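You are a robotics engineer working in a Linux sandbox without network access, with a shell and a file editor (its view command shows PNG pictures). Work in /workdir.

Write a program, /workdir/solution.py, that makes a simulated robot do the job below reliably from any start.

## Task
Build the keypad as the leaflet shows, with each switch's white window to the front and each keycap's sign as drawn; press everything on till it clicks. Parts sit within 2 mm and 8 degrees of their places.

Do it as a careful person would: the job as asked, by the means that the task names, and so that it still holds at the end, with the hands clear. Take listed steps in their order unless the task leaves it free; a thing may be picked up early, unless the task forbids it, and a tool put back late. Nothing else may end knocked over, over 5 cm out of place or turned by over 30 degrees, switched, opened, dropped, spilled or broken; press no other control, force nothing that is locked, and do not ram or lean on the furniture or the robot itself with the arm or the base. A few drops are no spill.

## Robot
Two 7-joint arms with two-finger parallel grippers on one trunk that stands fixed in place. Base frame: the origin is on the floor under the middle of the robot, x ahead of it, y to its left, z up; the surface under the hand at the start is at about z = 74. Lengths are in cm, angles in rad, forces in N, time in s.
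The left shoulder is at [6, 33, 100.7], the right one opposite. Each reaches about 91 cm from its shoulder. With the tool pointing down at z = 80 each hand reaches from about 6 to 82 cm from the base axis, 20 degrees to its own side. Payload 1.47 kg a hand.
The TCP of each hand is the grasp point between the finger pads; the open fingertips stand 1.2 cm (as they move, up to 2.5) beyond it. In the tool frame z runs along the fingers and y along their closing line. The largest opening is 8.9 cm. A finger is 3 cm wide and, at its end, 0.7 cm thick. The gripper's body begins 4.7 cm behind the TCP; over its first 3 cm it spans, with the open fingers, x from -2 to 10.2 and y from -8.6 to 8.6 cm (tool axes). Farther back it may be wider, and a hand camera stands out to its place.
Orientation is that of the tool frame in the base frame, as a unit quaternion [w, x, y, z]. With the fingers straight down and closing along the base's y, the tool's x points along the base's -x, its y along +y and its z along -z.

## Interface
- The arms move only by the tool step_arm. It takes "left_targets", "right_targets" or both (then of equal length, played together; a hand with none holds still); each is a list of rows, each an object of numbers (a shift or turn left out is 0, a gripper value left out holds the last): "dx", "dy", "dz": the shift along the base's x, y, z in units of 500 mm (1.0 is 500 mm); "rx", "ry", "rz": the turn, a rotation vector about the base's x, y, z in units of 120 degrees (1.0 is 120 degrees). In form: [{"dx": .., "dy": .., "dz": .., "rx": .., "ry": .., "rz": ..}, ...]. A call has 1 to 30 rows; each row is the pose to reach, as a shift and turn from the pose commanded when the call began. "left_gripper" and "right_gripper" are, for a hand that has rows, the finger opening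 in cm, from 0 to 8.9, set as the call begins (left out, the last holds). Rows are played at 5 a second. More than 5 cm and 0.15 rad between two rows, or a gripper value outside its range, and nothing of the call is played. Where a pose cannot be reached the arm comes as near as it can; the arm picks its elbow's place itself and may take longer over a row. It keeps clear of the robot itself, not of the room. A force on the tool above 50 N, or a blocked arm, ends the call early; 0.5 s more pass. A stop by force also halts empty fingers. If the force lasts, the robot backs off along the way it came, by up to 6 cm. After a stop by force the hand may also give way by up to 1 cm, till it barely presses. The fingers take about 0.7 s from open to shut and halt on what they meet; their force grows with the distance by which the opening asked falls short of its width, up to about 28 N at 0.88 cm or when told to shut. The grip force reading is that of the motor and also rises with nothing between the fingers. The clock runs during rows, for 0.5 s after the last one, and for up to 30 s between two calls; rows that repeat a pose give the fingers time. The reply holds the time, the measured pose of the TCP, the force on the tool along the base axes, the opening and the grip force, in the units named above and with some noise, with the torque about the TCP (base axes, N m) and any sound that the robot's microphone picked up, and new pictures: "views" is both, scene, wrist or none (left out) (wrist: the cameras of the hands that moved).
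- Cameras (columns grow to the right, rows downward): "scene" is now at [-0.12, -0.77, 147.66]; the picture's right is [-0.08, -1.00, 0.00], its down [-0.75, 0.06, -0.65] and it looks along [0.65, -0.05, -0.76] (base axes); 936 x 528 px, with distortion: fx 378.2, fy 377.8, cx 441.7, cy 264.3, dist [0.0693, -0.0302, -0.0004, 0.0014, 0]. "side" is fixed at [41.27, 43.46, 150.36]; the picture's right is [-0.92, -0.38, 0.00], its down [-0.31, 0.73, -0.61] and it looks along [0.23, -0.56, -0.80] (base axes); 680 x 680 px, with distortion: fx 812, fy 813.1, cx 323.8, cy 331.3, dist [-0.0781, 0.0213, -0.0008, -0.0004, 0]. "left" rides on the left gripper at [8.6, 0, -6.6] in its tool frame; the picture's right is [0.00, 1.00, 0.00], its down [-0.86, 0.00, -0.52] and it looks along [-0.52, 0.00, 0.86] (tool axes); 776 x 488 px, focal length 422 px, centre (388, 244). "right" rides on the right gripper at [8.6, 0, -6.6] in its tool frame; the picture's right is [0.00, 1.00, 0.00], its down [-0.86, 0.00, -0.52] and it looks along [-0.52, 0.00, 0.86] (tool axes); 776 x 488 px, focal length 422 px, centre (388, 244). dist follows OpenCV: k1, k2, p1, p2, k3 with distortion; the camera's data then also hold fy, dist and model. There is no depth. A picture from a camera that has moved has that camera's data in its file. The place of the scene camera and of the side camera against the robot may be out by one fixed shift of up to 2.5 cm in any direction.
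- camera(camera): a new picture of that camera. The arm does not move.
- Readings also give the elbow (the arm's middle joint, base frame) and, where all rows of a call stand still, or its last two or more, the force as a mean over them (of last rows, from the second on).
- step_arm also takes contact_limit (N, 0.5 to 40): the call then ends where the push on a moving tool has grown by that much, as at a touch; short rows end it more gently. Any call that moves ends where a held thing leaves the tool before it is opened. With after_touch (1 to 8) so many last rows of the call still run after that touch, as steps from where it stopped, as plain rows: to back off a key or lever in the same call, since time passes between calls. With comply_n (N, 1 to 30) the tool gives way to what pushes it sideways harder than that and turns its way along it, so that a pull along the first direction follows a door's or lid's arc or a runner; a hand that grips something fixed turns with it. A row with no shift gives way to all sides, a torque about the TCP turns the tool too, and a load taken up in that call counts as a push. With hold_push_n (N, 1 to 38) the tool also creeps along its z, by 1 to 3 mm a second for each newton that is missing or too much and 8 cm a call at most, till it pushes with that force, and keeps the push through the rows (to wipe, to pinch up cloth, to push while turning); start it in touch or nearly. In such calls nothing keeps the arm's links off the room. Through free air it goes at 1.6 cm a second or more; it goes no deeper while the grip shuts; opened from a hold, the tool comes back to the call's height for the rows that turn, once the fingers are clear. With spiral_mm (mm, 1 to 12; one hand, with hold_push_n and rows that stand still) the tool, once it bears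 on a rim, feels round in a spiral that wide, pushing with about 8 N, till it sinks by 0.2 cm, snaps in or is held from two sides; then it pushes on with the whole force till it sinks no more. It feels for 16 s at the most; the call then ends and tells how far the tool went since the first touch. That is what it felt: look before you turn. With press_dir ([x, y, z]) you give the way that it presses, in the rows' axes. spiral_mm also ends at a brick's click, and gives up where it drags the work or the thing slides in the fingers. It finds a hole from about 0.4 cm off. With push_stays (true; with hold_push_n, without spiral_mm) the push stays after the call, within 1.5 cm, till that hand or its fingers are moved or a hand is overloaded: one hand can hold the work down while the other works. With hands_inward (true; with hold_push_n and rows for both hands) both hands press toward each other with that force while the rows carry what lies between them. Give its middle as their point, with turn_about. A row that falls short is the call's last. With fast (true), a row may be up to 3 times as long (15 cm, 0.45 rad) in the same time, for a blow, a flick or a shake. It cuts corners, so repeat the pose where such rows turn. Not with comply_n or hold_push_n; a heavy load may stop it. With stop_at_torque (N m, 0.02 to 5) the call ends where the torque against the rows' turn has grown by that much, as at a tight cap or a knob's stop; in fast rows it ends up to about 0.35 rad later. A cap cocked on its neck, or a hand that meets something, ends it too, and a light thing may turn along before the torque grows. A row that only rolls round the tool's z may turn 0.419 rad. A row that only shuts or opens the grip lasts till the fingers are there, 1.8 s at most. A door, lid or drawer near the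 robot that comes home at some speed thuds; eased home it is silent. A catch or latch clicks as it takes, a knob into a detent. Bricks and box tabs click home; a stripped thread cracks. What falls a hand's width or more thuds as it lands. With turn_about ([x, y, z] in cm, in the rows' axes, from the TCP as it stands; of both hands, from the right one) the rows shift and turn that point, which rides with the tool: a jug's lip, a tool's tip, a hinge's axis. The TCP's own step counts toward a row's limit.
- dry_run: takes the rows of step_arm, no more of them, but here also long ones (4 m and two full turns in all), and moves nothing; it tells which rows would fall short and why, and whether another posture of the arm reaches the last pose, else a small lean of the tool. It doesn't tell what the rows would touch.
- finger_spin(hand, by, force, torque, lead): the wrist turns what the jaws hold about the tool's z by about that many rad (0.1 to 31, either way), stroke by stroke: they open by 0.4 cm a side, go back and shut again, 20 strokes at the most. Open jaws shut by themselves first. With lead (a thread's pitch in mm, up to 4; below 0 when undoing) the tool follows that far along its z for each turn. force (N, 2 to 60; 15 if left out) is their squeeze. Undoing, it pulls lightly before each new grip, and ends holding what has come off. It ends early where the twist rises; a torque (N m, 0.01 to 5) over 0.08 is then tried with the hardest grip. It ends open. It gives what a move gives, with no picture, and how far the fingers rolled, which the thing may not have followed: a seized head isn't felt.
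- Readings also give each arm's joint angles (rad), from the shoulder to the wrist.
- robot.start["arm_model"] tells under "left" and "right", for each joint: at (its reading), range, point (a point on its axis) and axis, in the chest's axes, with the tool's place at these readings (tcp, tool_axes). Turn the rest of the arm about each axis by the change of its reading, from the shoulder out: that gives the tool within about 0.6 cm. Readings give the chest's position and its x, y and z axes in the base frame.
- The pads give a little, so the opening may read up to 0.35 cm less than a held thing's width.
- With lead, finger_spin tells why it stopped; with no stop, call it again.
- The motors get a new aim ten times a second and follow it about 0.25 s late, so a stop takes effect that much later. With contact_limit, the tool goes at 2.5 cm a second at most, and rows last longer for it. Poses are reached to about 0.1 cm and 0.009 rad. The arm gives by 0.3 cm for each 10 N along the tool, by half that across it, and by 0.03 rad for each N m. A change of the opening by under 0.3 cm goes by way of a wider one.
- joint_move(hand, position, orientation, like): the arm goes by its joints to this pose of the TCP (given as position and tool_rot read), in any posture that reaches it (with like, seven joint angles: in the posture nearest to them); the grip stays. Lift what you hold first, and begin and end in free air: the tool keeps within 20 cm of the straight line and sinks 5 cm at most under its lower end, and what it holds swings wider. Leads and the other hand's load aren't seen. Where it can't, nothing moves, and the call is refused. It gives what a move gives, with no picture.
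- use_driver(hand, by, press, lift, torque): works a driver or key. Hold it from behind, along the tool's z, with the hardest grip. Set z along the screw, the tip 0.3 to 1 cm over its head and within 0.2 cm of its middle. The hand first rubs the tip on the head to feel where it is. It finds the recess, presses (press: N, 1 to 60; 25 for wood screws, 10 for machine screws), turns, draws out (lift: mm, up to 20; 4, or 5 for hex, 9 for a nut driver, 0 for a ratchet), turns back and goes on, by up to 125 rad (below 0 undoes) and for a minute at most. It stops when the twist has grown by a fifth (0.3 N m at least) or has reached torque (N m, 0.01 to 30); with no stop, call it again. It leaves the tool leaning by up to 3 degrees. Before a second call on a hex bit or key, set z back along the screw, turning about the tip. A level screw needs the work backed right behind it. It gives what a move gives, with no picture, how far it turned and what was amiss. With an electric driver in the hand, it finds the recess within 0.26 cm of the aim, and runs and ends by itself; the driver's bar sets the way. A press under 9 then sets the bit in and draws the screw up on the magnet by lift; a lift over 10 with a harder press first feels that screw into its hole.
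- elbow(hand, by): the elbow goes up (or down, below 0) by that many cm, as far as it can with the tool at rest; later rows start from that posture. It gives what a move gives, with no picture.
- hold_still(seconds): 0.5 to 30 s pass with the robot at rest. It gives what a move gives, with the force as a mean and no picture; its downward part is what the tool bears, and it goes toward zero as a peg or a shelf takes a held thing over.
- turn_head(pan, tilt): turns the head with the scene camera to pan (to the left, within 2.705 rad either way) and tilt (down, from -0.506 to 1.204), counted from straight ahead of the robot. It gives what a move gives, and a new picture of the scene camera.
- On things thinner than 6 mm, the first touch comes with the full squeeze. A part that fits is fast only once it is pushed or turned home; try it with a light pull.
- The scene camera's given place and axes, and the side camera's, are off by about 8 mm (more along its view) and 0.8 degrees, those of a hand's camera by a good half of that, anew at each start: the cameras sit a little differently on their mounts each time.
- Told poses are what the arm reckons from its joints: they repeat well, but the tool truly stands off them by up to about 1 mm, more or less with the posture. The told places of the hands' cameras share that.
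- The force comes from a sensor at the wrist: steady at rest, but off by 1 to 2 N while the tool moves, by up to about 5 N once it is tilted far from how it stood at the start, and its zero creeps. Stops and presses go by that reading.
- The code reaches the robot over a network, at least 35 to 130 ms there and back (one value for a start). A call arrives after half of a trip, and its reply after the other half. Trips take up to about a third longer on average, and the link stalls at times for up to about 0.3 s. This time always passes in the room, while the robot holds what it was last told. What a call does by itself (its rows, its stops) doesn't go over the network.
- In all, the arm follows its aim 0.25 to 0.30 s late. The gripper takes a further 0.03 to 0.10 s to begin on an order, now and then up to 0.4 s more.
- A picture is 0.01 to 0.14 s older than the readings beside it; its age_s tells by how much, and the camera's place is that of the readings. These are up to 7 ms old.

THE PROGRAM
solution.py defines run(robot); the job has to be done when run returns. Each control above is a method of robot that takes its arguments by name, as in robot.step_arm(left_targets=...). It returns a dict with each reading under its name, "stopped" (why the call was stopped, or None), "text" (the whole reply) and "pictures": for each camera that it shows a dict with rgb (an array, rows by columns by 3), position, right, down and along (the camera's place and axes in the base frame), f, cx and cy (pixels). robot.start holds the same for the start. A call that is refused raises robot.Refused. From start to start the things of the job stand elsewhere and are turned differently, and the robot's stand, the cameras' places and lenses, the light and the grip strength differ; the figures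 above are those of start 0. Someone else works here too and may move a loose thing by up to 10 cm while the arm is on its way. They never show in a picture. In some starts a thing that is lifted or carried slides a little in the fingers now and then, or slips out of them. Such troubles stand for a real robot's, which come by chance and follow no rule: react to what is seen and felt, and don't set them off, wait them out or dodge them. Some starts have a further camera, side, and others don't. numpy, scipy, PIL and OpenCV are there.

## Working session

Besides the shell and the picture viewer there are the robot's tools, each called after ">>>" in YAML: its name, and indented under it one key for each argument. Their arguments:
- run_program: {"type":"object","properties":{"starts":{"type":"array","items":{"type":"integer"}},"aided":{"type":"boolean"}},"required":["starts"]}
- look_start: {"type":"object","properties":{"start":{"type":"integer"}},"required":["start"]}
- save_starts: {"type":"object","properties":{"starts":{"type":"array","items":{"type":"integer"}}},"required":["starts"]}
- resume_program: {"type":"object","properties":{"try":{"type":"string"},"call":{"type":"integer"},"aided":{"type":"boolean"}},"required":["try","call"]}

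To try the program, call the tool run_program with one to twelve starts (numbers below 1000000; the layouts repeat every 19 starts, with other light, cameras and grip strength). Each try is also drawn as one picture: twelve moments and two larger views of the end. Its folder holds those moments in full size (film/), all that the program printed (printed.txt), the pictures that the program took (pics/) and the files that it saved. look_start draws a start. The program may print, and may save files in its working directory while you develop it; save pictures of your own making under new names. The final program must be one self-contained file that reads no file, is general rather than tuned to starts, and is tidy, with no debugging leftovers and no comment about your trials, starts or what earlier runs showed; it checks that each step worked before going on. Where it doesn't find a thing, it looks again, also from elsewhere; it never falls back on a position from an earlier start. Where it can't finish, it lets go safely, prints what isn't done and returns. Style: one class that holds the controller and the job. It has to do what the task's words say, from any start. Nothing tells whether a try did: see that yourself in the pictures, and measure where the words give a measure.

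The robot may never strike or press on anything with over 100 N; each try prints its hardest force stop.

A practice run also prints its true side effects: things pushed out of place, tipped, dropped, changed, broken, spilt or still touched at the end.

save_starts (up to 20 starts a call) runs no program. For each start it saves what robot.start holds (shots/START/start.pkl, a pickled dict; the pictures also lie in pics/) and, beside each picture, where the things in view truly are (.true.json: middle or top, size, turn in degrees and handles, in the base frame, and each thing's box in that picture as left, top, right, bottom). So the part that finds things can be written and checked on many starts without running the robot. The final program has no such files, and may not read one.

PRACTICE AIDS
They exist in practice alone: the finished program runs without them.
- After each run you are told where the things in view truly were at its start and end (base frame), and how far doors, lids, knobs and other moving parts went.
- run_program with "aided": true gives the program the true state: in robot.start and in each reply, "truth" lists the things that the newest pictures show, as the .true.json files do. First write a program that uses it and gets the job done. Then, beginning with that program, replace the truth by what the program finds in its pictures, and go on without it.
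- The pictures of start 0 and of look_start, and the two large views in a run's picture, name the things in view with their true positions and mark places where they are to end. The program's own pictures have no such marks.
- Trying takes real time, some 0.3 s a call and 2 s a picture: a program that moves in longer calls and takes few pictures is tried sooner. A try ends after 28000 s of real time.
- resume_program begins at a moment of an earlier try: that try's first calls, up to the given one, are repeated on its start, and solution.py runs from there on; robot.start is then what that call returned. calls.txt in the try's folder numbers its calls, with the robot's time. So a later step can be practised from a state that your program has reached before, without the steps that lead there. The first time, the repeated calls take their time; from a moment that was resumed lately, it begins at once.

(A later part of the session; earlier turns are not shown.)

>>> run_program:
  starts: [84,86,87,91,92,93,94,95]

```text
start 84: the program ran to its end; ended at 1022 s after 592 calls; force stops 0; side effects: none; picture: runs/027_start84/film.png
truly, at the start (base frame, cm): key switch middle [61.7, 18.5, 75.8], turned -90.0 degrees; key switch middle [61.7, 15.3, 75.8], turned 0.0 degrees; key switch middle [61.7, 12.1, 75.8], turned -90.0 degrees; key switch middle [61.7, 8.9, 75.8], turned -90.0 degrees; key switch middle [55.7, 18.5, 75.8], turned -180.0 degrees; key switch middle [55.7, 15.3, 75.8], turned -90.0 degrees; key switch middle [55.7, 12.1, 75.8], turned 0.0 degrees; key switch middle [55.7, 8.9, 75.8], turned -90.0 degrees; blue screen middle [68.4, -13.5, 75.3], turned 87.0 degrees; blue keycap middle [57.7, -23.2, 75.2], turned -86.0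 degrees; green keycap middle [52.7, -23.2, 75.2], turned -98.0 degrees; purple keycap middle [62.7, -19.0, 75.2], turned -10.0 degrees; red keycap middle [52.7, -14.8, 75.2], turned -80.0 degrees; white keycap middle [57.7, -14.8, 75.2], turned -95.0 degrees; yellow keycap middle [61.3, -12.9, 75.2], turned -19.0 degrees; orange keycap middle [52.7, -19.0, 75.2], turned -83.0 degrees
truly, at the end (base frame, cm): key switch middle [55.9, -2.3, 76.5], turned -90.0 degrees; key switch middle [59.9, 1.9, 76.5], turned -91.0 degrees; key switch middle [59.9, -0.2, 76.5], turned -90.0 degrees; key switch middle [59.9, -2.3, 76.5], turned -90.0 degrees; key switch middle [55.9, -0.2, 76.5], turned -91.0 degrees; key switch middle [55.9, 1.9, 76.5], turned -90.0 degrees; key switch middle [55.9, -4.4, 76.5], turned -91.0 degrees; key switch middle [59.9, -4.4, 76.5], turned -90.0 degrees; blue screen middle [68.4, -13.5, 75.3], turned 87.0 degrees; blue keycap middle [57.7, -23.2, 75.2], turned -86.0 degrees; green keycap middle [52.7, -23.2, 75.2], turned -98.0 degrees; purple keycap middle [62.7, -19.0, 75.2], turned -10.0 degrees; red keycap middle [52.7, -14.8, 75.2], turned -80.0 degrees; white keycap middle [57.7, -14.8, 75.2], turned -95.0 degrees; yellow keycap middle [61.3, -12.9, 75.2], turned -19.0 degrees; orange keycap middle [52.7, -19.0, 75.2], turned -83.0 degrees
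the part slipped out of the fingers; looking again
the part slipped out of the fingers; looking again
the part slipped out of the fingers; looking again
the part slipped out of the fingers; looking again
the part slipped out of the fingers; looking again

start 86: the program ran to its end; ended at 930 s after 522 calls; force stops 0; side effects: none; picture: runs/027_start86/film.png
truly, at the start (base frame, cm): key switch middle [66.7, 18.5, 75.8], turned -90.0 degrees; key switch middle [66.7, 15.3, 75.8], turned 0.0 degrees; key switch middle [66.7, 12.1, 75.8], turned -90.0 degrees; key switch middle [66.7, 8.9, 75.8], turned -90.0 degrees; key switch middle [60.7, 18.5, 75.8], turned -180.0 degrees; key switch middle [60.7, 15.3, 75.8], turned -90.0 degrees; key switch middle [60.7, 12.1, 75.8], turned 0.0 degrees; key switch middle [60.7, 8.9, 75.8], turned -90.0 degrees; blue screen middle [67.9, 26.3, 75.0], turned -61.0 degrees; blue keycap middle [62.7, -23.2, 75.2], turned -86.0 degrees; green keycap middle [58.9, -22.3, 75.2], turned -96.0 degrees; purple keycap middle [67.7, -19.0, 75.2], turned -10.0 degrees; red keycap middle [59.4, -14.2, 75.2], turned 139.0 degrees; white keycap middle [63.7, -13.1, 75.2], turned 29.0 degrees; yellow keycap middle [67.7, -14.8, 75.2], turned -174.0 degrees; orange keycap middle [57.7, -19.0, 75.2], turned -83.0 degrees
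truly, at the end (base frame, cm): key switch middle [64.9, -0.3, 76.5], turned -89.0 degrees; key switch middle [64.9, 1.8, 76.5], turned -90.0 degrees; key switch middle [64.9, -2.4, 76.5], turned -90.0 degrees; key switch middle [64.9, -4.5, 76.5], turned -90.0 degrees; key switch middle [60.9, -2.4, 76.5], turned -90.0 degrees; key switch middle [60.9, -0.3, 76.5], turned -90.0 degrees; key switch middle [60.9, 1.8, 76.5], turned -90.0 degrees; key switch middle [60.9, -4.5, 76.5], turned -90.0 degrees; blue screen middle [67.9, 26.3, 75.0], turned -61.0 degrees; blue keycap middle [62.7, -23.2, 75.2], turned -86.0 degrees; green keycap middle [58.9, -22.3, 75.2], turned -96.0 degrees; purple keycap middle [67.7, -19.0, 75.2], turned -10.0 degrees; red keycap middle [59.4, -14.2, 75.2], turned 139.0 degrees; white keycap middle [63.7, -13.1, 75.2], turned 29.0 degrees; yellow keycap middle [67.7, -14.8, 75.2], turned -174.0 degrees; orange keycap middle [57.7, -19.0, 75.2], turned -83.0 degrees
the part slipped out of the fingers; looking again
the part slipped out of the fingers; looking again
the part slipped out of the fingers; looking again
the part slipped out of the fingers; looking again

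start 87: the program ran to its end; ended at 1835 s after 747 calls; force stops 0; side effects: none; picture: runs/027_start87/film.png
truly, at the start (base frame, cm): key switch middle [71.7, 13.5, 75.8], turned -90.0 degrees; key switch middle [71.7, 10.3, 75.8], turned 0.0 degrees; key switch middle [71.7, 7.1, 75.8], turned -90.0 degrees; key switch middle [71.7, 3.9, 75.8], turned -90.0 degrees; key switch middle [65.7, 13.5, 75.8], turned -180.0 degrees; key switch middle [65.7, 10.3, 75.8], turned -90.0 degrees; key switch middle [65.7, 7.1, 75.8], turned 0.0 degrees; key switch middle [65.7, 3.9, 75.8], turned -90.0 degrees; blue screen middle [74.8, 19.4, 75.6], turned -34.0 degrees; blue keycap middle [67.7, -28.2, 75.2], turned -86.0 degrees; green keycap middle [63.3, -29.7, 75.2], turned 62.0 degrees; purple keycap middle [72.7, -24.0, 75.2], turned -10.0 degrees; red keycap middle [62.7, -19.8, 75.2], turned -80.0 degrees; white keycap middle [67.7, -19.8, 75.2], turned -95.0 degrees; yellow keycap middle [72.7, -19.8, 75.2], turned -174.0 degrees; orange keycap middle [63.6, -24.3, 75.2], turned -23.0 degrees
truly, at the end (base frame, cm): key switch middle [69.8, -9.5, 76.5], turned -90.0 degrees; key switch middle [65.8, -3.2, 76.5], turned -89.0 degrees; key switch middle [68.1, -3.1, 77.3], turned -79.0 degrees; key switch middle [65.8, -5.3, 76.5], turned -90.0 degrees; key switch middle [65.8, -7.4, 76.5], turned -90.0 degrees; key switch middle [69.8, -7.4, 76.5], turned -89.0 degrees; key switch middle [69.8, -5.3, 76.5], turned -90.0 degrees; key switch middle [69.8, -3.2, 76.5], turned -90.0 degrees; blue screen middle [74.8, 19.4, 75.6], turned -32.0 degrees; blue keycap middle [67.7, -28.2, 75.2], turned -86.0 degrees; green keycap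 middle [63.3, -29.7, 75.2], turned 62.0 degrees; purple keycap middle [72.7, -24.0, 75.2], turned -10.0 degrees; red keycap middle [62.7, -19.8, 75.2], turned -80.0 degrees; white keycap middle [67.7, -19.8, 75.2], turned -95.0 degrees; yellow keycap middle [72.7, -19.8, 75.2], turned -174.0 degrees; orange keycap middle [63.6, -24.3, 75.2], turned -23.0 degrees
the part slipped out of the fingers; looking again
the part slipped out of the fingers; looking again
the part slipped out of the fingers; looking again
no switch is to be seen; mapping the bench again
no switch is to be seen; mapping the bench again

start 91: the program ran to its end; ended at 833 s after 466 calls; force stops 0; side effects: none; picture: runs/027_start91/film.png
truly, at the start (base frame, cm): key switch middle [61.7, 18.5, 75.8], turned -90.0 degrees; key switch middle [61.7, 15.3, 75.8], turned 0.0 degrees; key switch middle [61.7, 12.1, 75.8], turned -90.0 degrees; key switch middle [61.7, 8.9, 75.8], turned -90.0 degrees; key switch middle [55.7, 18.5, 75.8], turned -180.0 degrees; key switch middle [55.7, 15.3, 75.8], turned -90.0 degrees; key switch middle [55.7, 12.1, 75.8], turned 0.0 degrees; key switch middle [55.7, 8.9, 75.8], turned -90.0 degrees; blue screen middle [48.1, 16.9, 75.3], turned 65.0 degrees; blue keycap middle [57.7, -23.2, 75.2], turned -86.0 degrees; green keycap middle [52.7, -23.2, 75.2], turned -98.0 degrees; purple keycap middle [62.7, -19.0, 75.2], turned -10.0 degrees; red keycap middle [52.7, -14.8, 75.2], turned -80.0 degrees; white keycap middle [57.7, -14.8, 75.2], turned -95.0 degrees; yellow keycap middle [64.7, -13.3, 75.2], turned -54.0 degrees; orange keycap middle [52.7, -19.0, 75.2], turned -83.0 degrees
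truly, at the end (base frame, cm): key switch middle [59.5, -0.3, 76.5], turned -90.0 degrees; key switch middle [59.5, 1.8, 76.5], turned -90.0 degrees; key switch middle [55.6, -4.6, 76.5], turned -89.0 degrees; key switch middle [59.6, -2.4, 76.5], turned -89.0 degrees; key switch middle [55.5, -0.4, 76.5], turned -89.0 degrees; key switch middle [55.5, 1.7, 76.5], turned -89.0 degrees; key switch middle [55.6, -2.5, 76.5], turned -89.0 degrees; key switch middle [59.6, -4.5, 76.5], turned -89.0 degrees; blue screen middle [47.7, 16.8, 75.3], turned 67.0 degrees; blue keycap middle [57.6, -23.3, 75.2], turned -86.0 degrees; green keycap middle [52.6, -23.4, 75.2], turned -98.0 degrees; purple keycap middle [62.6, -19.1, 75.2], turned -10.0 degrees; red keycap middle [52.5, -15.0, 75.2], turned -80.0 degrees; white keycap middle [57.5, -14.9, 75.2], turned -95.0 degrees; yellow keycap middle [64.5, -13.3, 75.2], turned -54.0 degrees; orange keycap middle [52.6, -19.2, 75.2], turned -83.0 degrees
the part slipped out of the fingers; looking again
the part slipped out of the fingers; looking again
the part slipped out of the fingers; looking again
the part slipped out of the fingers; looking again
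the fingers did not close properly on the switch; looking again

start 92: the program ran to its end; ended at 891 s after 458 calls; force stops 0; side effects: none; picture: runs/027_start92/film.png
truly, at the start (base frame, cm): key switch middle [71.7, 18.5, 75.8], turned -90.0 degrees; key switch middle [71.7, 15.3, 75.8], turned 0.0 degrees; key switch middle [71.7, 12.1, 75.8], turned -90.0 degrees; key switch middle [71.7, 8.9, 75.8], turned -90.0 degrees; key switch middle [65.7, 18.5, 75.8], turned 180.0 degrees; key switch middle [65.7, 15.3, 75.8], turned -90.0 degrees; key switch middle [65.7, 12.1, 75.8], turned 0.0 degrees; key switch middle [65.7, 8.9, 75.8], turned -90.0 degrees; blue screen middle [76.1, 12.2, 75.3], turned -157.0 degrees; blue keycap middle [67.7, -23.2, 75.2], turned -86.0 degrees; green keycap middle [62.7, -23.2, 75.2], turned -98.0 degrees; purple keycap middle [72.7, -19.0, 75.2], turned -10.0 degrees; red keycap middle [61.5, -13.0, 75.2], turned 151.0 degrees; white keycap middle [67.7, -14.8, 75.2], turned -95.0 degrees; yellow keycap middle [73.8, -13.7, 75.2], turned -112.0 degrees; orange keycap middle [62.5, -17.9, 75.2], turned -72.0 degrees
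truly, at the end (base frame, cm): key switch middle [69.9, -0.3, 76.5], turned -90.0 degrees; key switch middle [65.9, 1.8, 76.5], turned -90.0 degrees; key switch middle [65.9, -0.3, 76.5], turned -90.0 degrees; key switch middle [65.9, -4.5, 76.5], turned -89.0 degrees; key switch middle [65.9, -2.4, 76.5], turned -90.0 degrees; key switch middle [69.9, -4.5, 76.5], turned -89.0 degrees; key switch middle [69.9, 1.8, 76.5], turned -90.0 degrees; key switch middle [69.9, -2.4, 76.5], turned -89.0 degrees; blue screen middle [76.1, 12.2, 75.3], turned -157.0 degrees; blue keycap middle [67.7, -23.2, 75.2], turned -86.0 degrees; green keycap middle [62.7, -23.2, 75.2], turned -98.0 degrees; purple keycap middle [72.7, -19.0, 75.2], turned -10.0 degrees; red keycap middle [61.5, -13.0, 75.2], turned 151.0 degrees; white keycap middle [67.7, -14.8, 75.2], turned -95.0 degrees; yellow keycap middle [73.8, -13.7, 75.2], turned -112.0 degrees; orange keycap middle [62.5, -17.9, 75.2], turned -72.0 degrees
the part slipped out of the fingers; looking again
the part slipped out of the fingers; looking again
the part slipped out of the fingers; looking again
the fingers did not close properly on the switch; looking again
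the part slipped out of the fingers; looking again

start 93: the program ran to its end; ended at 1271 s after 764 calls; force stops 0; side effects: none; picture: runs/027_start93/film.png
truly, at the start (base frame, cm): key switch middle [61.7, 18.5, 75.8], turned -90.0 degrees; key switch middle [61.7, 15.3, 75.8], turned 0.0 degrees; key switch middle [61.7, 12.1, 75.8], turned -90.0 degrees; key switch middle [61.7, 8.9, 75.8], turned -90.0 degrees; key switch middle [55.7, 18.5, 75.8], turned -180.0 degrees; key switch middle [55.7, 15.3, 75.8], turned -90.0 degrees; key switch middle [55.7, 12.1, 75.8], turned 0.0 degrees; key switch middle [55.7, 8.9, 75.8], turned -90.0 degrees; blue screen middle [66.9, 11.8, 75.3], turned -81.0 degrees; blue keycap middle [57.7, -23.2, 75.2], turned -86.0 degrees; green keycap middle [52.7, -23.2, 75.2], turned -98.0 degrees; purple keycap middle [62.7, -19.0, 75.2], turned -10.0 degrees; red keycap middle [52.7, -14.8, 75.2], turned -80.0 degrees; white keycap middle [56.7, -13.4, 75.2], turned -160.0 degrees; yellow keycap middle [62.7, -14.8, 75.2], turned -174.0 degrees; orange keycap middle [52.7, -19.0, 75.2], turned -83.0 degrees
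truly, at the end (base frame, cm): key switch middle [59.7, -2.4, 76.5], turned -89.0 degrees; key switch middle [59.7, 1.8, 76.5], turned -89.0 degrees; key switch middle [55.7, -0.3, 76.5], turned -89.0 degrees; key switch middle [59.7, -4.5, 76.5], turned -89.0 degrees; key switch middle [55.7, -4.5, 76.5], turned -89.0 degrees; key switch middle [59.7, -0.3, 76.5], turned -89.0 degrees; key switch middle [55.7, -2.4, 76.5], turned -90.0 degrees; key switch middle [55.7, 1.8, 76.5], turned -89.0 degrees; blue screen middle [66.9, 11.8, 75.3], turned -81.0 degrees; blue keycap middle [57.7, -23.2, 75.2], turned -86.0 degrees; green keycap middle [52.7, -23.2, 75.2], turned -98.0 degrees; purple keycap middle [62.7, -19.0, 75.2], turned -10.0 degrees; red keycap middle [52.7, -14.8, 75.2], turned -80.0 degrees; white keycap middle [56.7, -13.4, 75.2], turned -160.0 degrees; yellow keycap middle [62.7, -14.8, 75.2], turned -174.0 degrees; orange keycap middle [52.7, -19.0, 75.2], turned -83.0 degrees
the part slipped out of the fingers; looking again
the part slipped out of the fingers; looking again
the part slipped out of the fingers; looking again
the part slipped out of the fingers; looking again
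the part slipped out of the fingers; looking again

start 94: the program ran to its end; ended at 868 s after 492 calls; force stops 0; side effects: none; picture: runs/027_start94/film.png
truly, at the start (base frame, cm): key switch middle [61.7, 8.5, 75.8], turned -90.0 degrees; key switch middle [61.7, 5.3, 75.8], turned 0.0 degrees; key switch middle [61.7, 2.1, 75.8], turned -90.0 degrees; key switch middle [61.7, -1.1, 75.8], turned -90.0 degrees; key switch middle [55.7, 8.5, 75.8], turned -180.0 degrees; key switch middle [55.7, 5.3, 75.8], turned -90.0 degrees; key switch middle [55.7, 2.1, 75.8], turned 0.0 degrees; key switch middle [55.7, -1.1, 75.8], turned -90.0 degrees; blue screen middle [70.4, -1.8, 75.3], turned -110.0 degrees; blue keycap middle [57.7, -33.2, 75.2], turned -86.0 degrees; green keycap middle [51.6, -33.2, 75.2], turned -178.0 degrees; purple keycap middle [62.7, -29.0, 75.2], turned -10.0 degrees; red keycap middle [51.5, -24.1, 75.2], turned 123.0 degrees; white keycap middle [57.7, -24.8, 75.2], turned -95.0 degrees; yellow keycap middle [62.7, -24.8, 75.2], turned -174.0 degrees; orange keycap middle [51.1, -29.5, 75.2], turned 58.0 degrees
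truly, at the end (base frame, cm): key switch middle [59.9, -14.5, 76.5], turned -89.0 degrees; key switch middle [59.9, -8.2, 76.5], turned -90.0 degrees; key switch middle [59.9, -12.4, 76.5], turned -90.0 degrees; key switch middle [55.9, -12.4, 76.5], turned -90.0 degrees; key switch middle [55.9, -10.3, 76.5], turned -90.0 degrees; key switch middle [55.9, -14.5, 76.5], turned -89.0 degrees; key switch middle [55.9, -8.2, 76.5], turned -89.0 degrees; key switch middle [59.9, -10.3, 76.5], turned -90.0 degrees; blue screen middle [70.4, -1.8, 75.3], turned -110.0 degrees; blue keycap middle [57.7, -33.2, 75.2], turned -86.0 degrees; green keycap middle [51.6, -33.2, 75.2], turned -178.0 degrees; purple keycap middle [62.7, -29.0, 75.2], turned -10.0 degrees; red keycap middle [51.5, -24.1, 75.2], turned 123.0 degrees; white keycap middle [57.7, -24.8, 75.2], turned -95.0 degrees; yellow keycap middle [62.7, -24.8, 75.2], turned -174.0 degrees; orange keycap middle [51.1, -29.5, 75.2], turned 58.0 degrees
the part slipped out of the fingers; looking again
the part slipped out of the fingers; looking again
the part slipped out of the fingers; looking again
the part slipped out of the fingers; looking again

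start 95: the program ran to its end; ended at 1170 s after 614 calls; force stops 0; side effects: none; picture: runs/027_start95/film.png
truly, at the start (base frame, cm): key switch middle [66.7, 13.5, 75.8], turned -90.0 degrees; key switch middle [66.7, 10.3, 75.8], turned 0.0 degrees; key switch middle [66.7, 7.1, 75.8], turned -90.0 degrees; key switch middle [66.7, 3.9, 75.8], turned -90.0 degrees; key switch middle [60.7, 13.5, 75.8], turned -180.0 degrees; key switch middle [60.7, 10.3, 75.8], turned -90.0 degrees; key switch middle [60.7, 7.1, 75.8], turned 0.0 degrees; key switch middle [60.7, 3.9, 75.8], turned -90.0 degrees; blue screen middle [57.4, 19.5, 75.7], turned -52.0 degrees; blue keycap middle [62.7, -28.2, 75.2], turned -86.0 degrees; green keycap middle [57.7, -28.2, 75.2], turned -98.0 degrees; purple keycap middle [67.7, -24.0, 75.2], turned -10.0 degrees; red keycap middle [59.3, -18.8, 75.2], turned -12.0 degrees; white keycap middle [62.7, -19.8, 75.2], turned -95.0 degrees; yellow keycap middle [67.2, -17.9, 75.2], turned 4.0 degrees; orange keycap middle [57.7, -24.0, 75.2], turned -83.0 degrees
truly, at the end (base frame, cm): key switch middle [64.6, -7.4, 76.5], turned -89.0 degrees; key switch middle [60.6, -3.3, 76.5], turned -90.0 degrees; key switch middle [60.6, -7.5, 76.5], turned -89.0 degrees; key switch middle [60.6, -9.6, 76.5], turned -90.0 degrees; key switch middle [64.6, -9.5, 76.5], turned -89.0 degrees; key switch middle [64.6, -5.3, 76.5], turned -90.0 degrees; key switch middle [64.6, -3.2, 76.5], turned -90.0 degrees; key switch middle [60.6, -5.4, 76.5], turned -90.0 degrees; blue screen middle [57.0, 19.3, 75.7], turned -49.0 degrees; blue keycap middle [62.6, -28.2, 75.2], turned -86.0 degrees; green keycap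 middle [57.6, -28.3, 75.2], turned -98.0 degrees; purple keycap middle [67.6, -24.0, 75.2], turned -10.0 degrees; red keycap middle [59.1, -18.9, 75.2], turned -12.0 degrees; white keycap middle [62.5, -19.8, 75.2], turned -95.0 degrees; yellow keycap middle [67.0, -17.9, 75.2], turned 4.0 degrees; orange keycap middle [57.6, -24.1, 75.2], turned -83.0 degrees
the part slipped out of the fingers; looking again
the part slipped out of the fingers; looking again
the part slipped out of the fingers; looking again
the part slipped out of the fingers; looking again
the part slipped out of the fingers; looking again
a finger met something beside the switch; looking again
```

```bash
cd /workdir && ls && wc -l src/*.py && tail -40 runs/027_start87/log.txt
```

```text
__pycache__
ba0.pkl
ba0.py
ba1.pkl
ba1.py
build.sh
cal17.pkl
cals.pkl
cases
dev.py
drops.pkl
ed.py
final.py
g_body.pkl
go.sh
inhand.pkl
kin.py
lib.py
old
pics
replay.py
runs
shots
sol.py
solution.py
src
start0
strip.py
t1.py
t_a35.py
t_b37.py
t_body.py
t_cal.py
t_cal59.py
t_cand.py
t_cases.py
t_col.py
t_crop.py
t_crowd.py
t_drop.py
t_drop2.py
t_drop3.py
t_drop4.py
t_drop5.py
t_ex.py
t_f51.py
t_feat.py
t_find.py
t_hand.py
t_hand0.py
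t_hit.py
t_hit2.py
t_hs.py
t_k16.py
t_knob.py
t_knob2.py
t_lad.py
t_lint.py
t_map.py
t_maps.py
t_maps2.py
t_maps3.py
t_margin.py
t_mat.py
t_mount.py
t_mount2.py
t_mount3.py
t_mount4.py
t_multi.py
t_multi2.py
t_off.py
t_own.py
t_p1.py
t_p2.py
t_p3.py
t_parts.py
t_press.py
t_push.py
t_reach.py
t_refit.py
t_reg.py
t_route.py
t_scr.py
t_scr2.py
t_scr3.py
t_scr4.py
t_see.py
t_sheet.py
t_st.py
t_surv.py
t_surv2.py
t_tint.py
t_w18.py
t_w18c.py
t_w74.py
t_w74b.py
t_w74c.py
t_w74d.py
tools.py
v
vdev.py
w74.pkl
x_drop.py
  139 src/a_geometry.py
  136 src/b_parts.py
  172 src/c_vision.py
  282 src/d_finding.py
  265 src/e_planning.py
  832 src/f_robot.py
  125 src/z_dev.py
 1951 total
 649 1503.3    follow tray [0.01 -0.00 -0.01 0.000 -0.000 0.002] 0.99
 652 1509.2    noticed switch 0.36 0 [75.05 -35.54 76.23 -0.005 -3.12 0.20]
 658 1524.4    examined switch 0.31 3 [76.11 -36.01 75.09] was [75.05 -35.56 76.12] tilt 139.12
 662 1548.7    follow body [0.02 -0.08 0.02 -0.000 0.000 0.001] 0.76
 662 1548.7    follow tray [-0.01 0.02 -0.00 -0.000 -0.000 0.001] 0.99
 662 1548.7    noticed switch 0.46 0 [60.87 38.86 74.74 -1.72 0.86 -0.64]
 668 1563.5    examined switch 0.00 3 [60.95 38.92 74.71] was [60.95 38.92 74.71] tilt 103.34
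 672 1590.7    follow body [-0.02 0.11 0.02 0.000 -0.000 0.001] 0.75
 674 1595.2    noticed switch 0.33 0 [73.86 -35.20 75.76 1.39 -2.20 0.41]
 680 1610.2    examined switch 0.33 3 [75.62 -35.94 75.15] was [73.84 -35.26 75.67] tilt 163.07
 684 1636.3    follow tray [-0.02 0.05 0.01 -0.000 -0.000 0.000] 0.98
 684 1636.3    noticed switch 0.36 0 [62.06 27.19 74.99 -0.89 -2.62 0.97]
 690 1648.4    examined switch 0.00 3 [62.02 27.13 74.90] was [62.02 27.13 74.90] tilt 103.34
 694 1673.3    follow body [0.05 -0.02 -0.05 0.000 0.000 -0.001] 0.79
 694 1673.3    noticed switch 0.43 0 [29.81 -16.63 74.96 -0.009 -2.53 0.008]
 700 1688.1    examined switch 0.25 3 [29.01 -14.82 73.92] was [29.75 -16.63 74.87] tilt 162.49
 702 1701.7    follow body [-0.08 0.02 0.03 0.000 0.000 0.002] 0.77
 702 1701.7    follow tray [0.09 -0.03 -0.02 0.000 0.000 0.001] 0.99
 702 1701.7    follow tray [0.00 0.06 0.00 0.000 0.000 0.006] 0.78
 702 1701.7    noticed switch 0.36 0 [77.02 -35.20 75.67 1.18 2.23 -0.49]
 708 1716.5    examined switch 0.38 3 [75.33 -35.92 75.22] was [77.06 -35.26 75.59] tilt 153.25
 713 1745.2    follow tray [-0.09 0.06 -0.10 0.000 -0.000 0.000] 0.99
 713 1745.2    follow tray [-0.09 0.03 0.00 0.000 0.000 -0.004] 1.00
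 713 1745.2    noticed switch 0.41 0 [70.16 -6.75 77.05 0.000 0.000 0.003]
 716 1755.1    follow body [0.02 -0.01 -0.02 0.001 0.000 -0.002] 0.74
 718 1759.2    follow body [-0.01 0.01 0.03 0.001 -0.000 0.001] 0.76
 720 1764.2    follow body [-0.01 -0.00 0.00 0.000 0.000 0.000] 0.74
 720 1764.2    follow tray [0.06 -0.03 0.07 0.000 0.000 -0.001] 1.00
 720 1764.2    examined switch 0.00 3 [70.16 -6.75 77.16] was [70.16 -6.75 77.16] tilt 103.34
 720 1764.2    examined switch 0.32 3 [69.96 -6.32 76.72] was [70.16 -6.75 77.16] tilt 141.45
 725 1808.0    follow tray [-0.10 -0.00 0.02 0.000 -0.000 -0.001] 0.94
 725 1808.0 BIG TROUBLE no switch is to be seen
 728 1816.9    follow body [0.04 -0.04 -0.03 0.000 0.000 -0.001] 0.84
 728 1816.9    follow tray [0.11 -0.06 -0.03 -0.000 -0.000 0.001] 0.96
 728 1816.9    follow tray [0.10 -0.09 -0.01 -0.000 0.000 -0.003] 0.98
 747 1835.4 fixture 0.93 [68.66 8.73 75.72 0.000 0.000 3.14]
 747 1835.4 fixture 0.92 [79.17 11.03 75.63 0.000 0.000 -0.001]
 747 1835.4    noticed switch 0.59 0 [68.00 -3.08 77.40 2.89 0.067 1.16]
 747 1835.4 GAVE UP ON SEAT 7
 747 1835.4 ==== end 7 cpu 770.89
```

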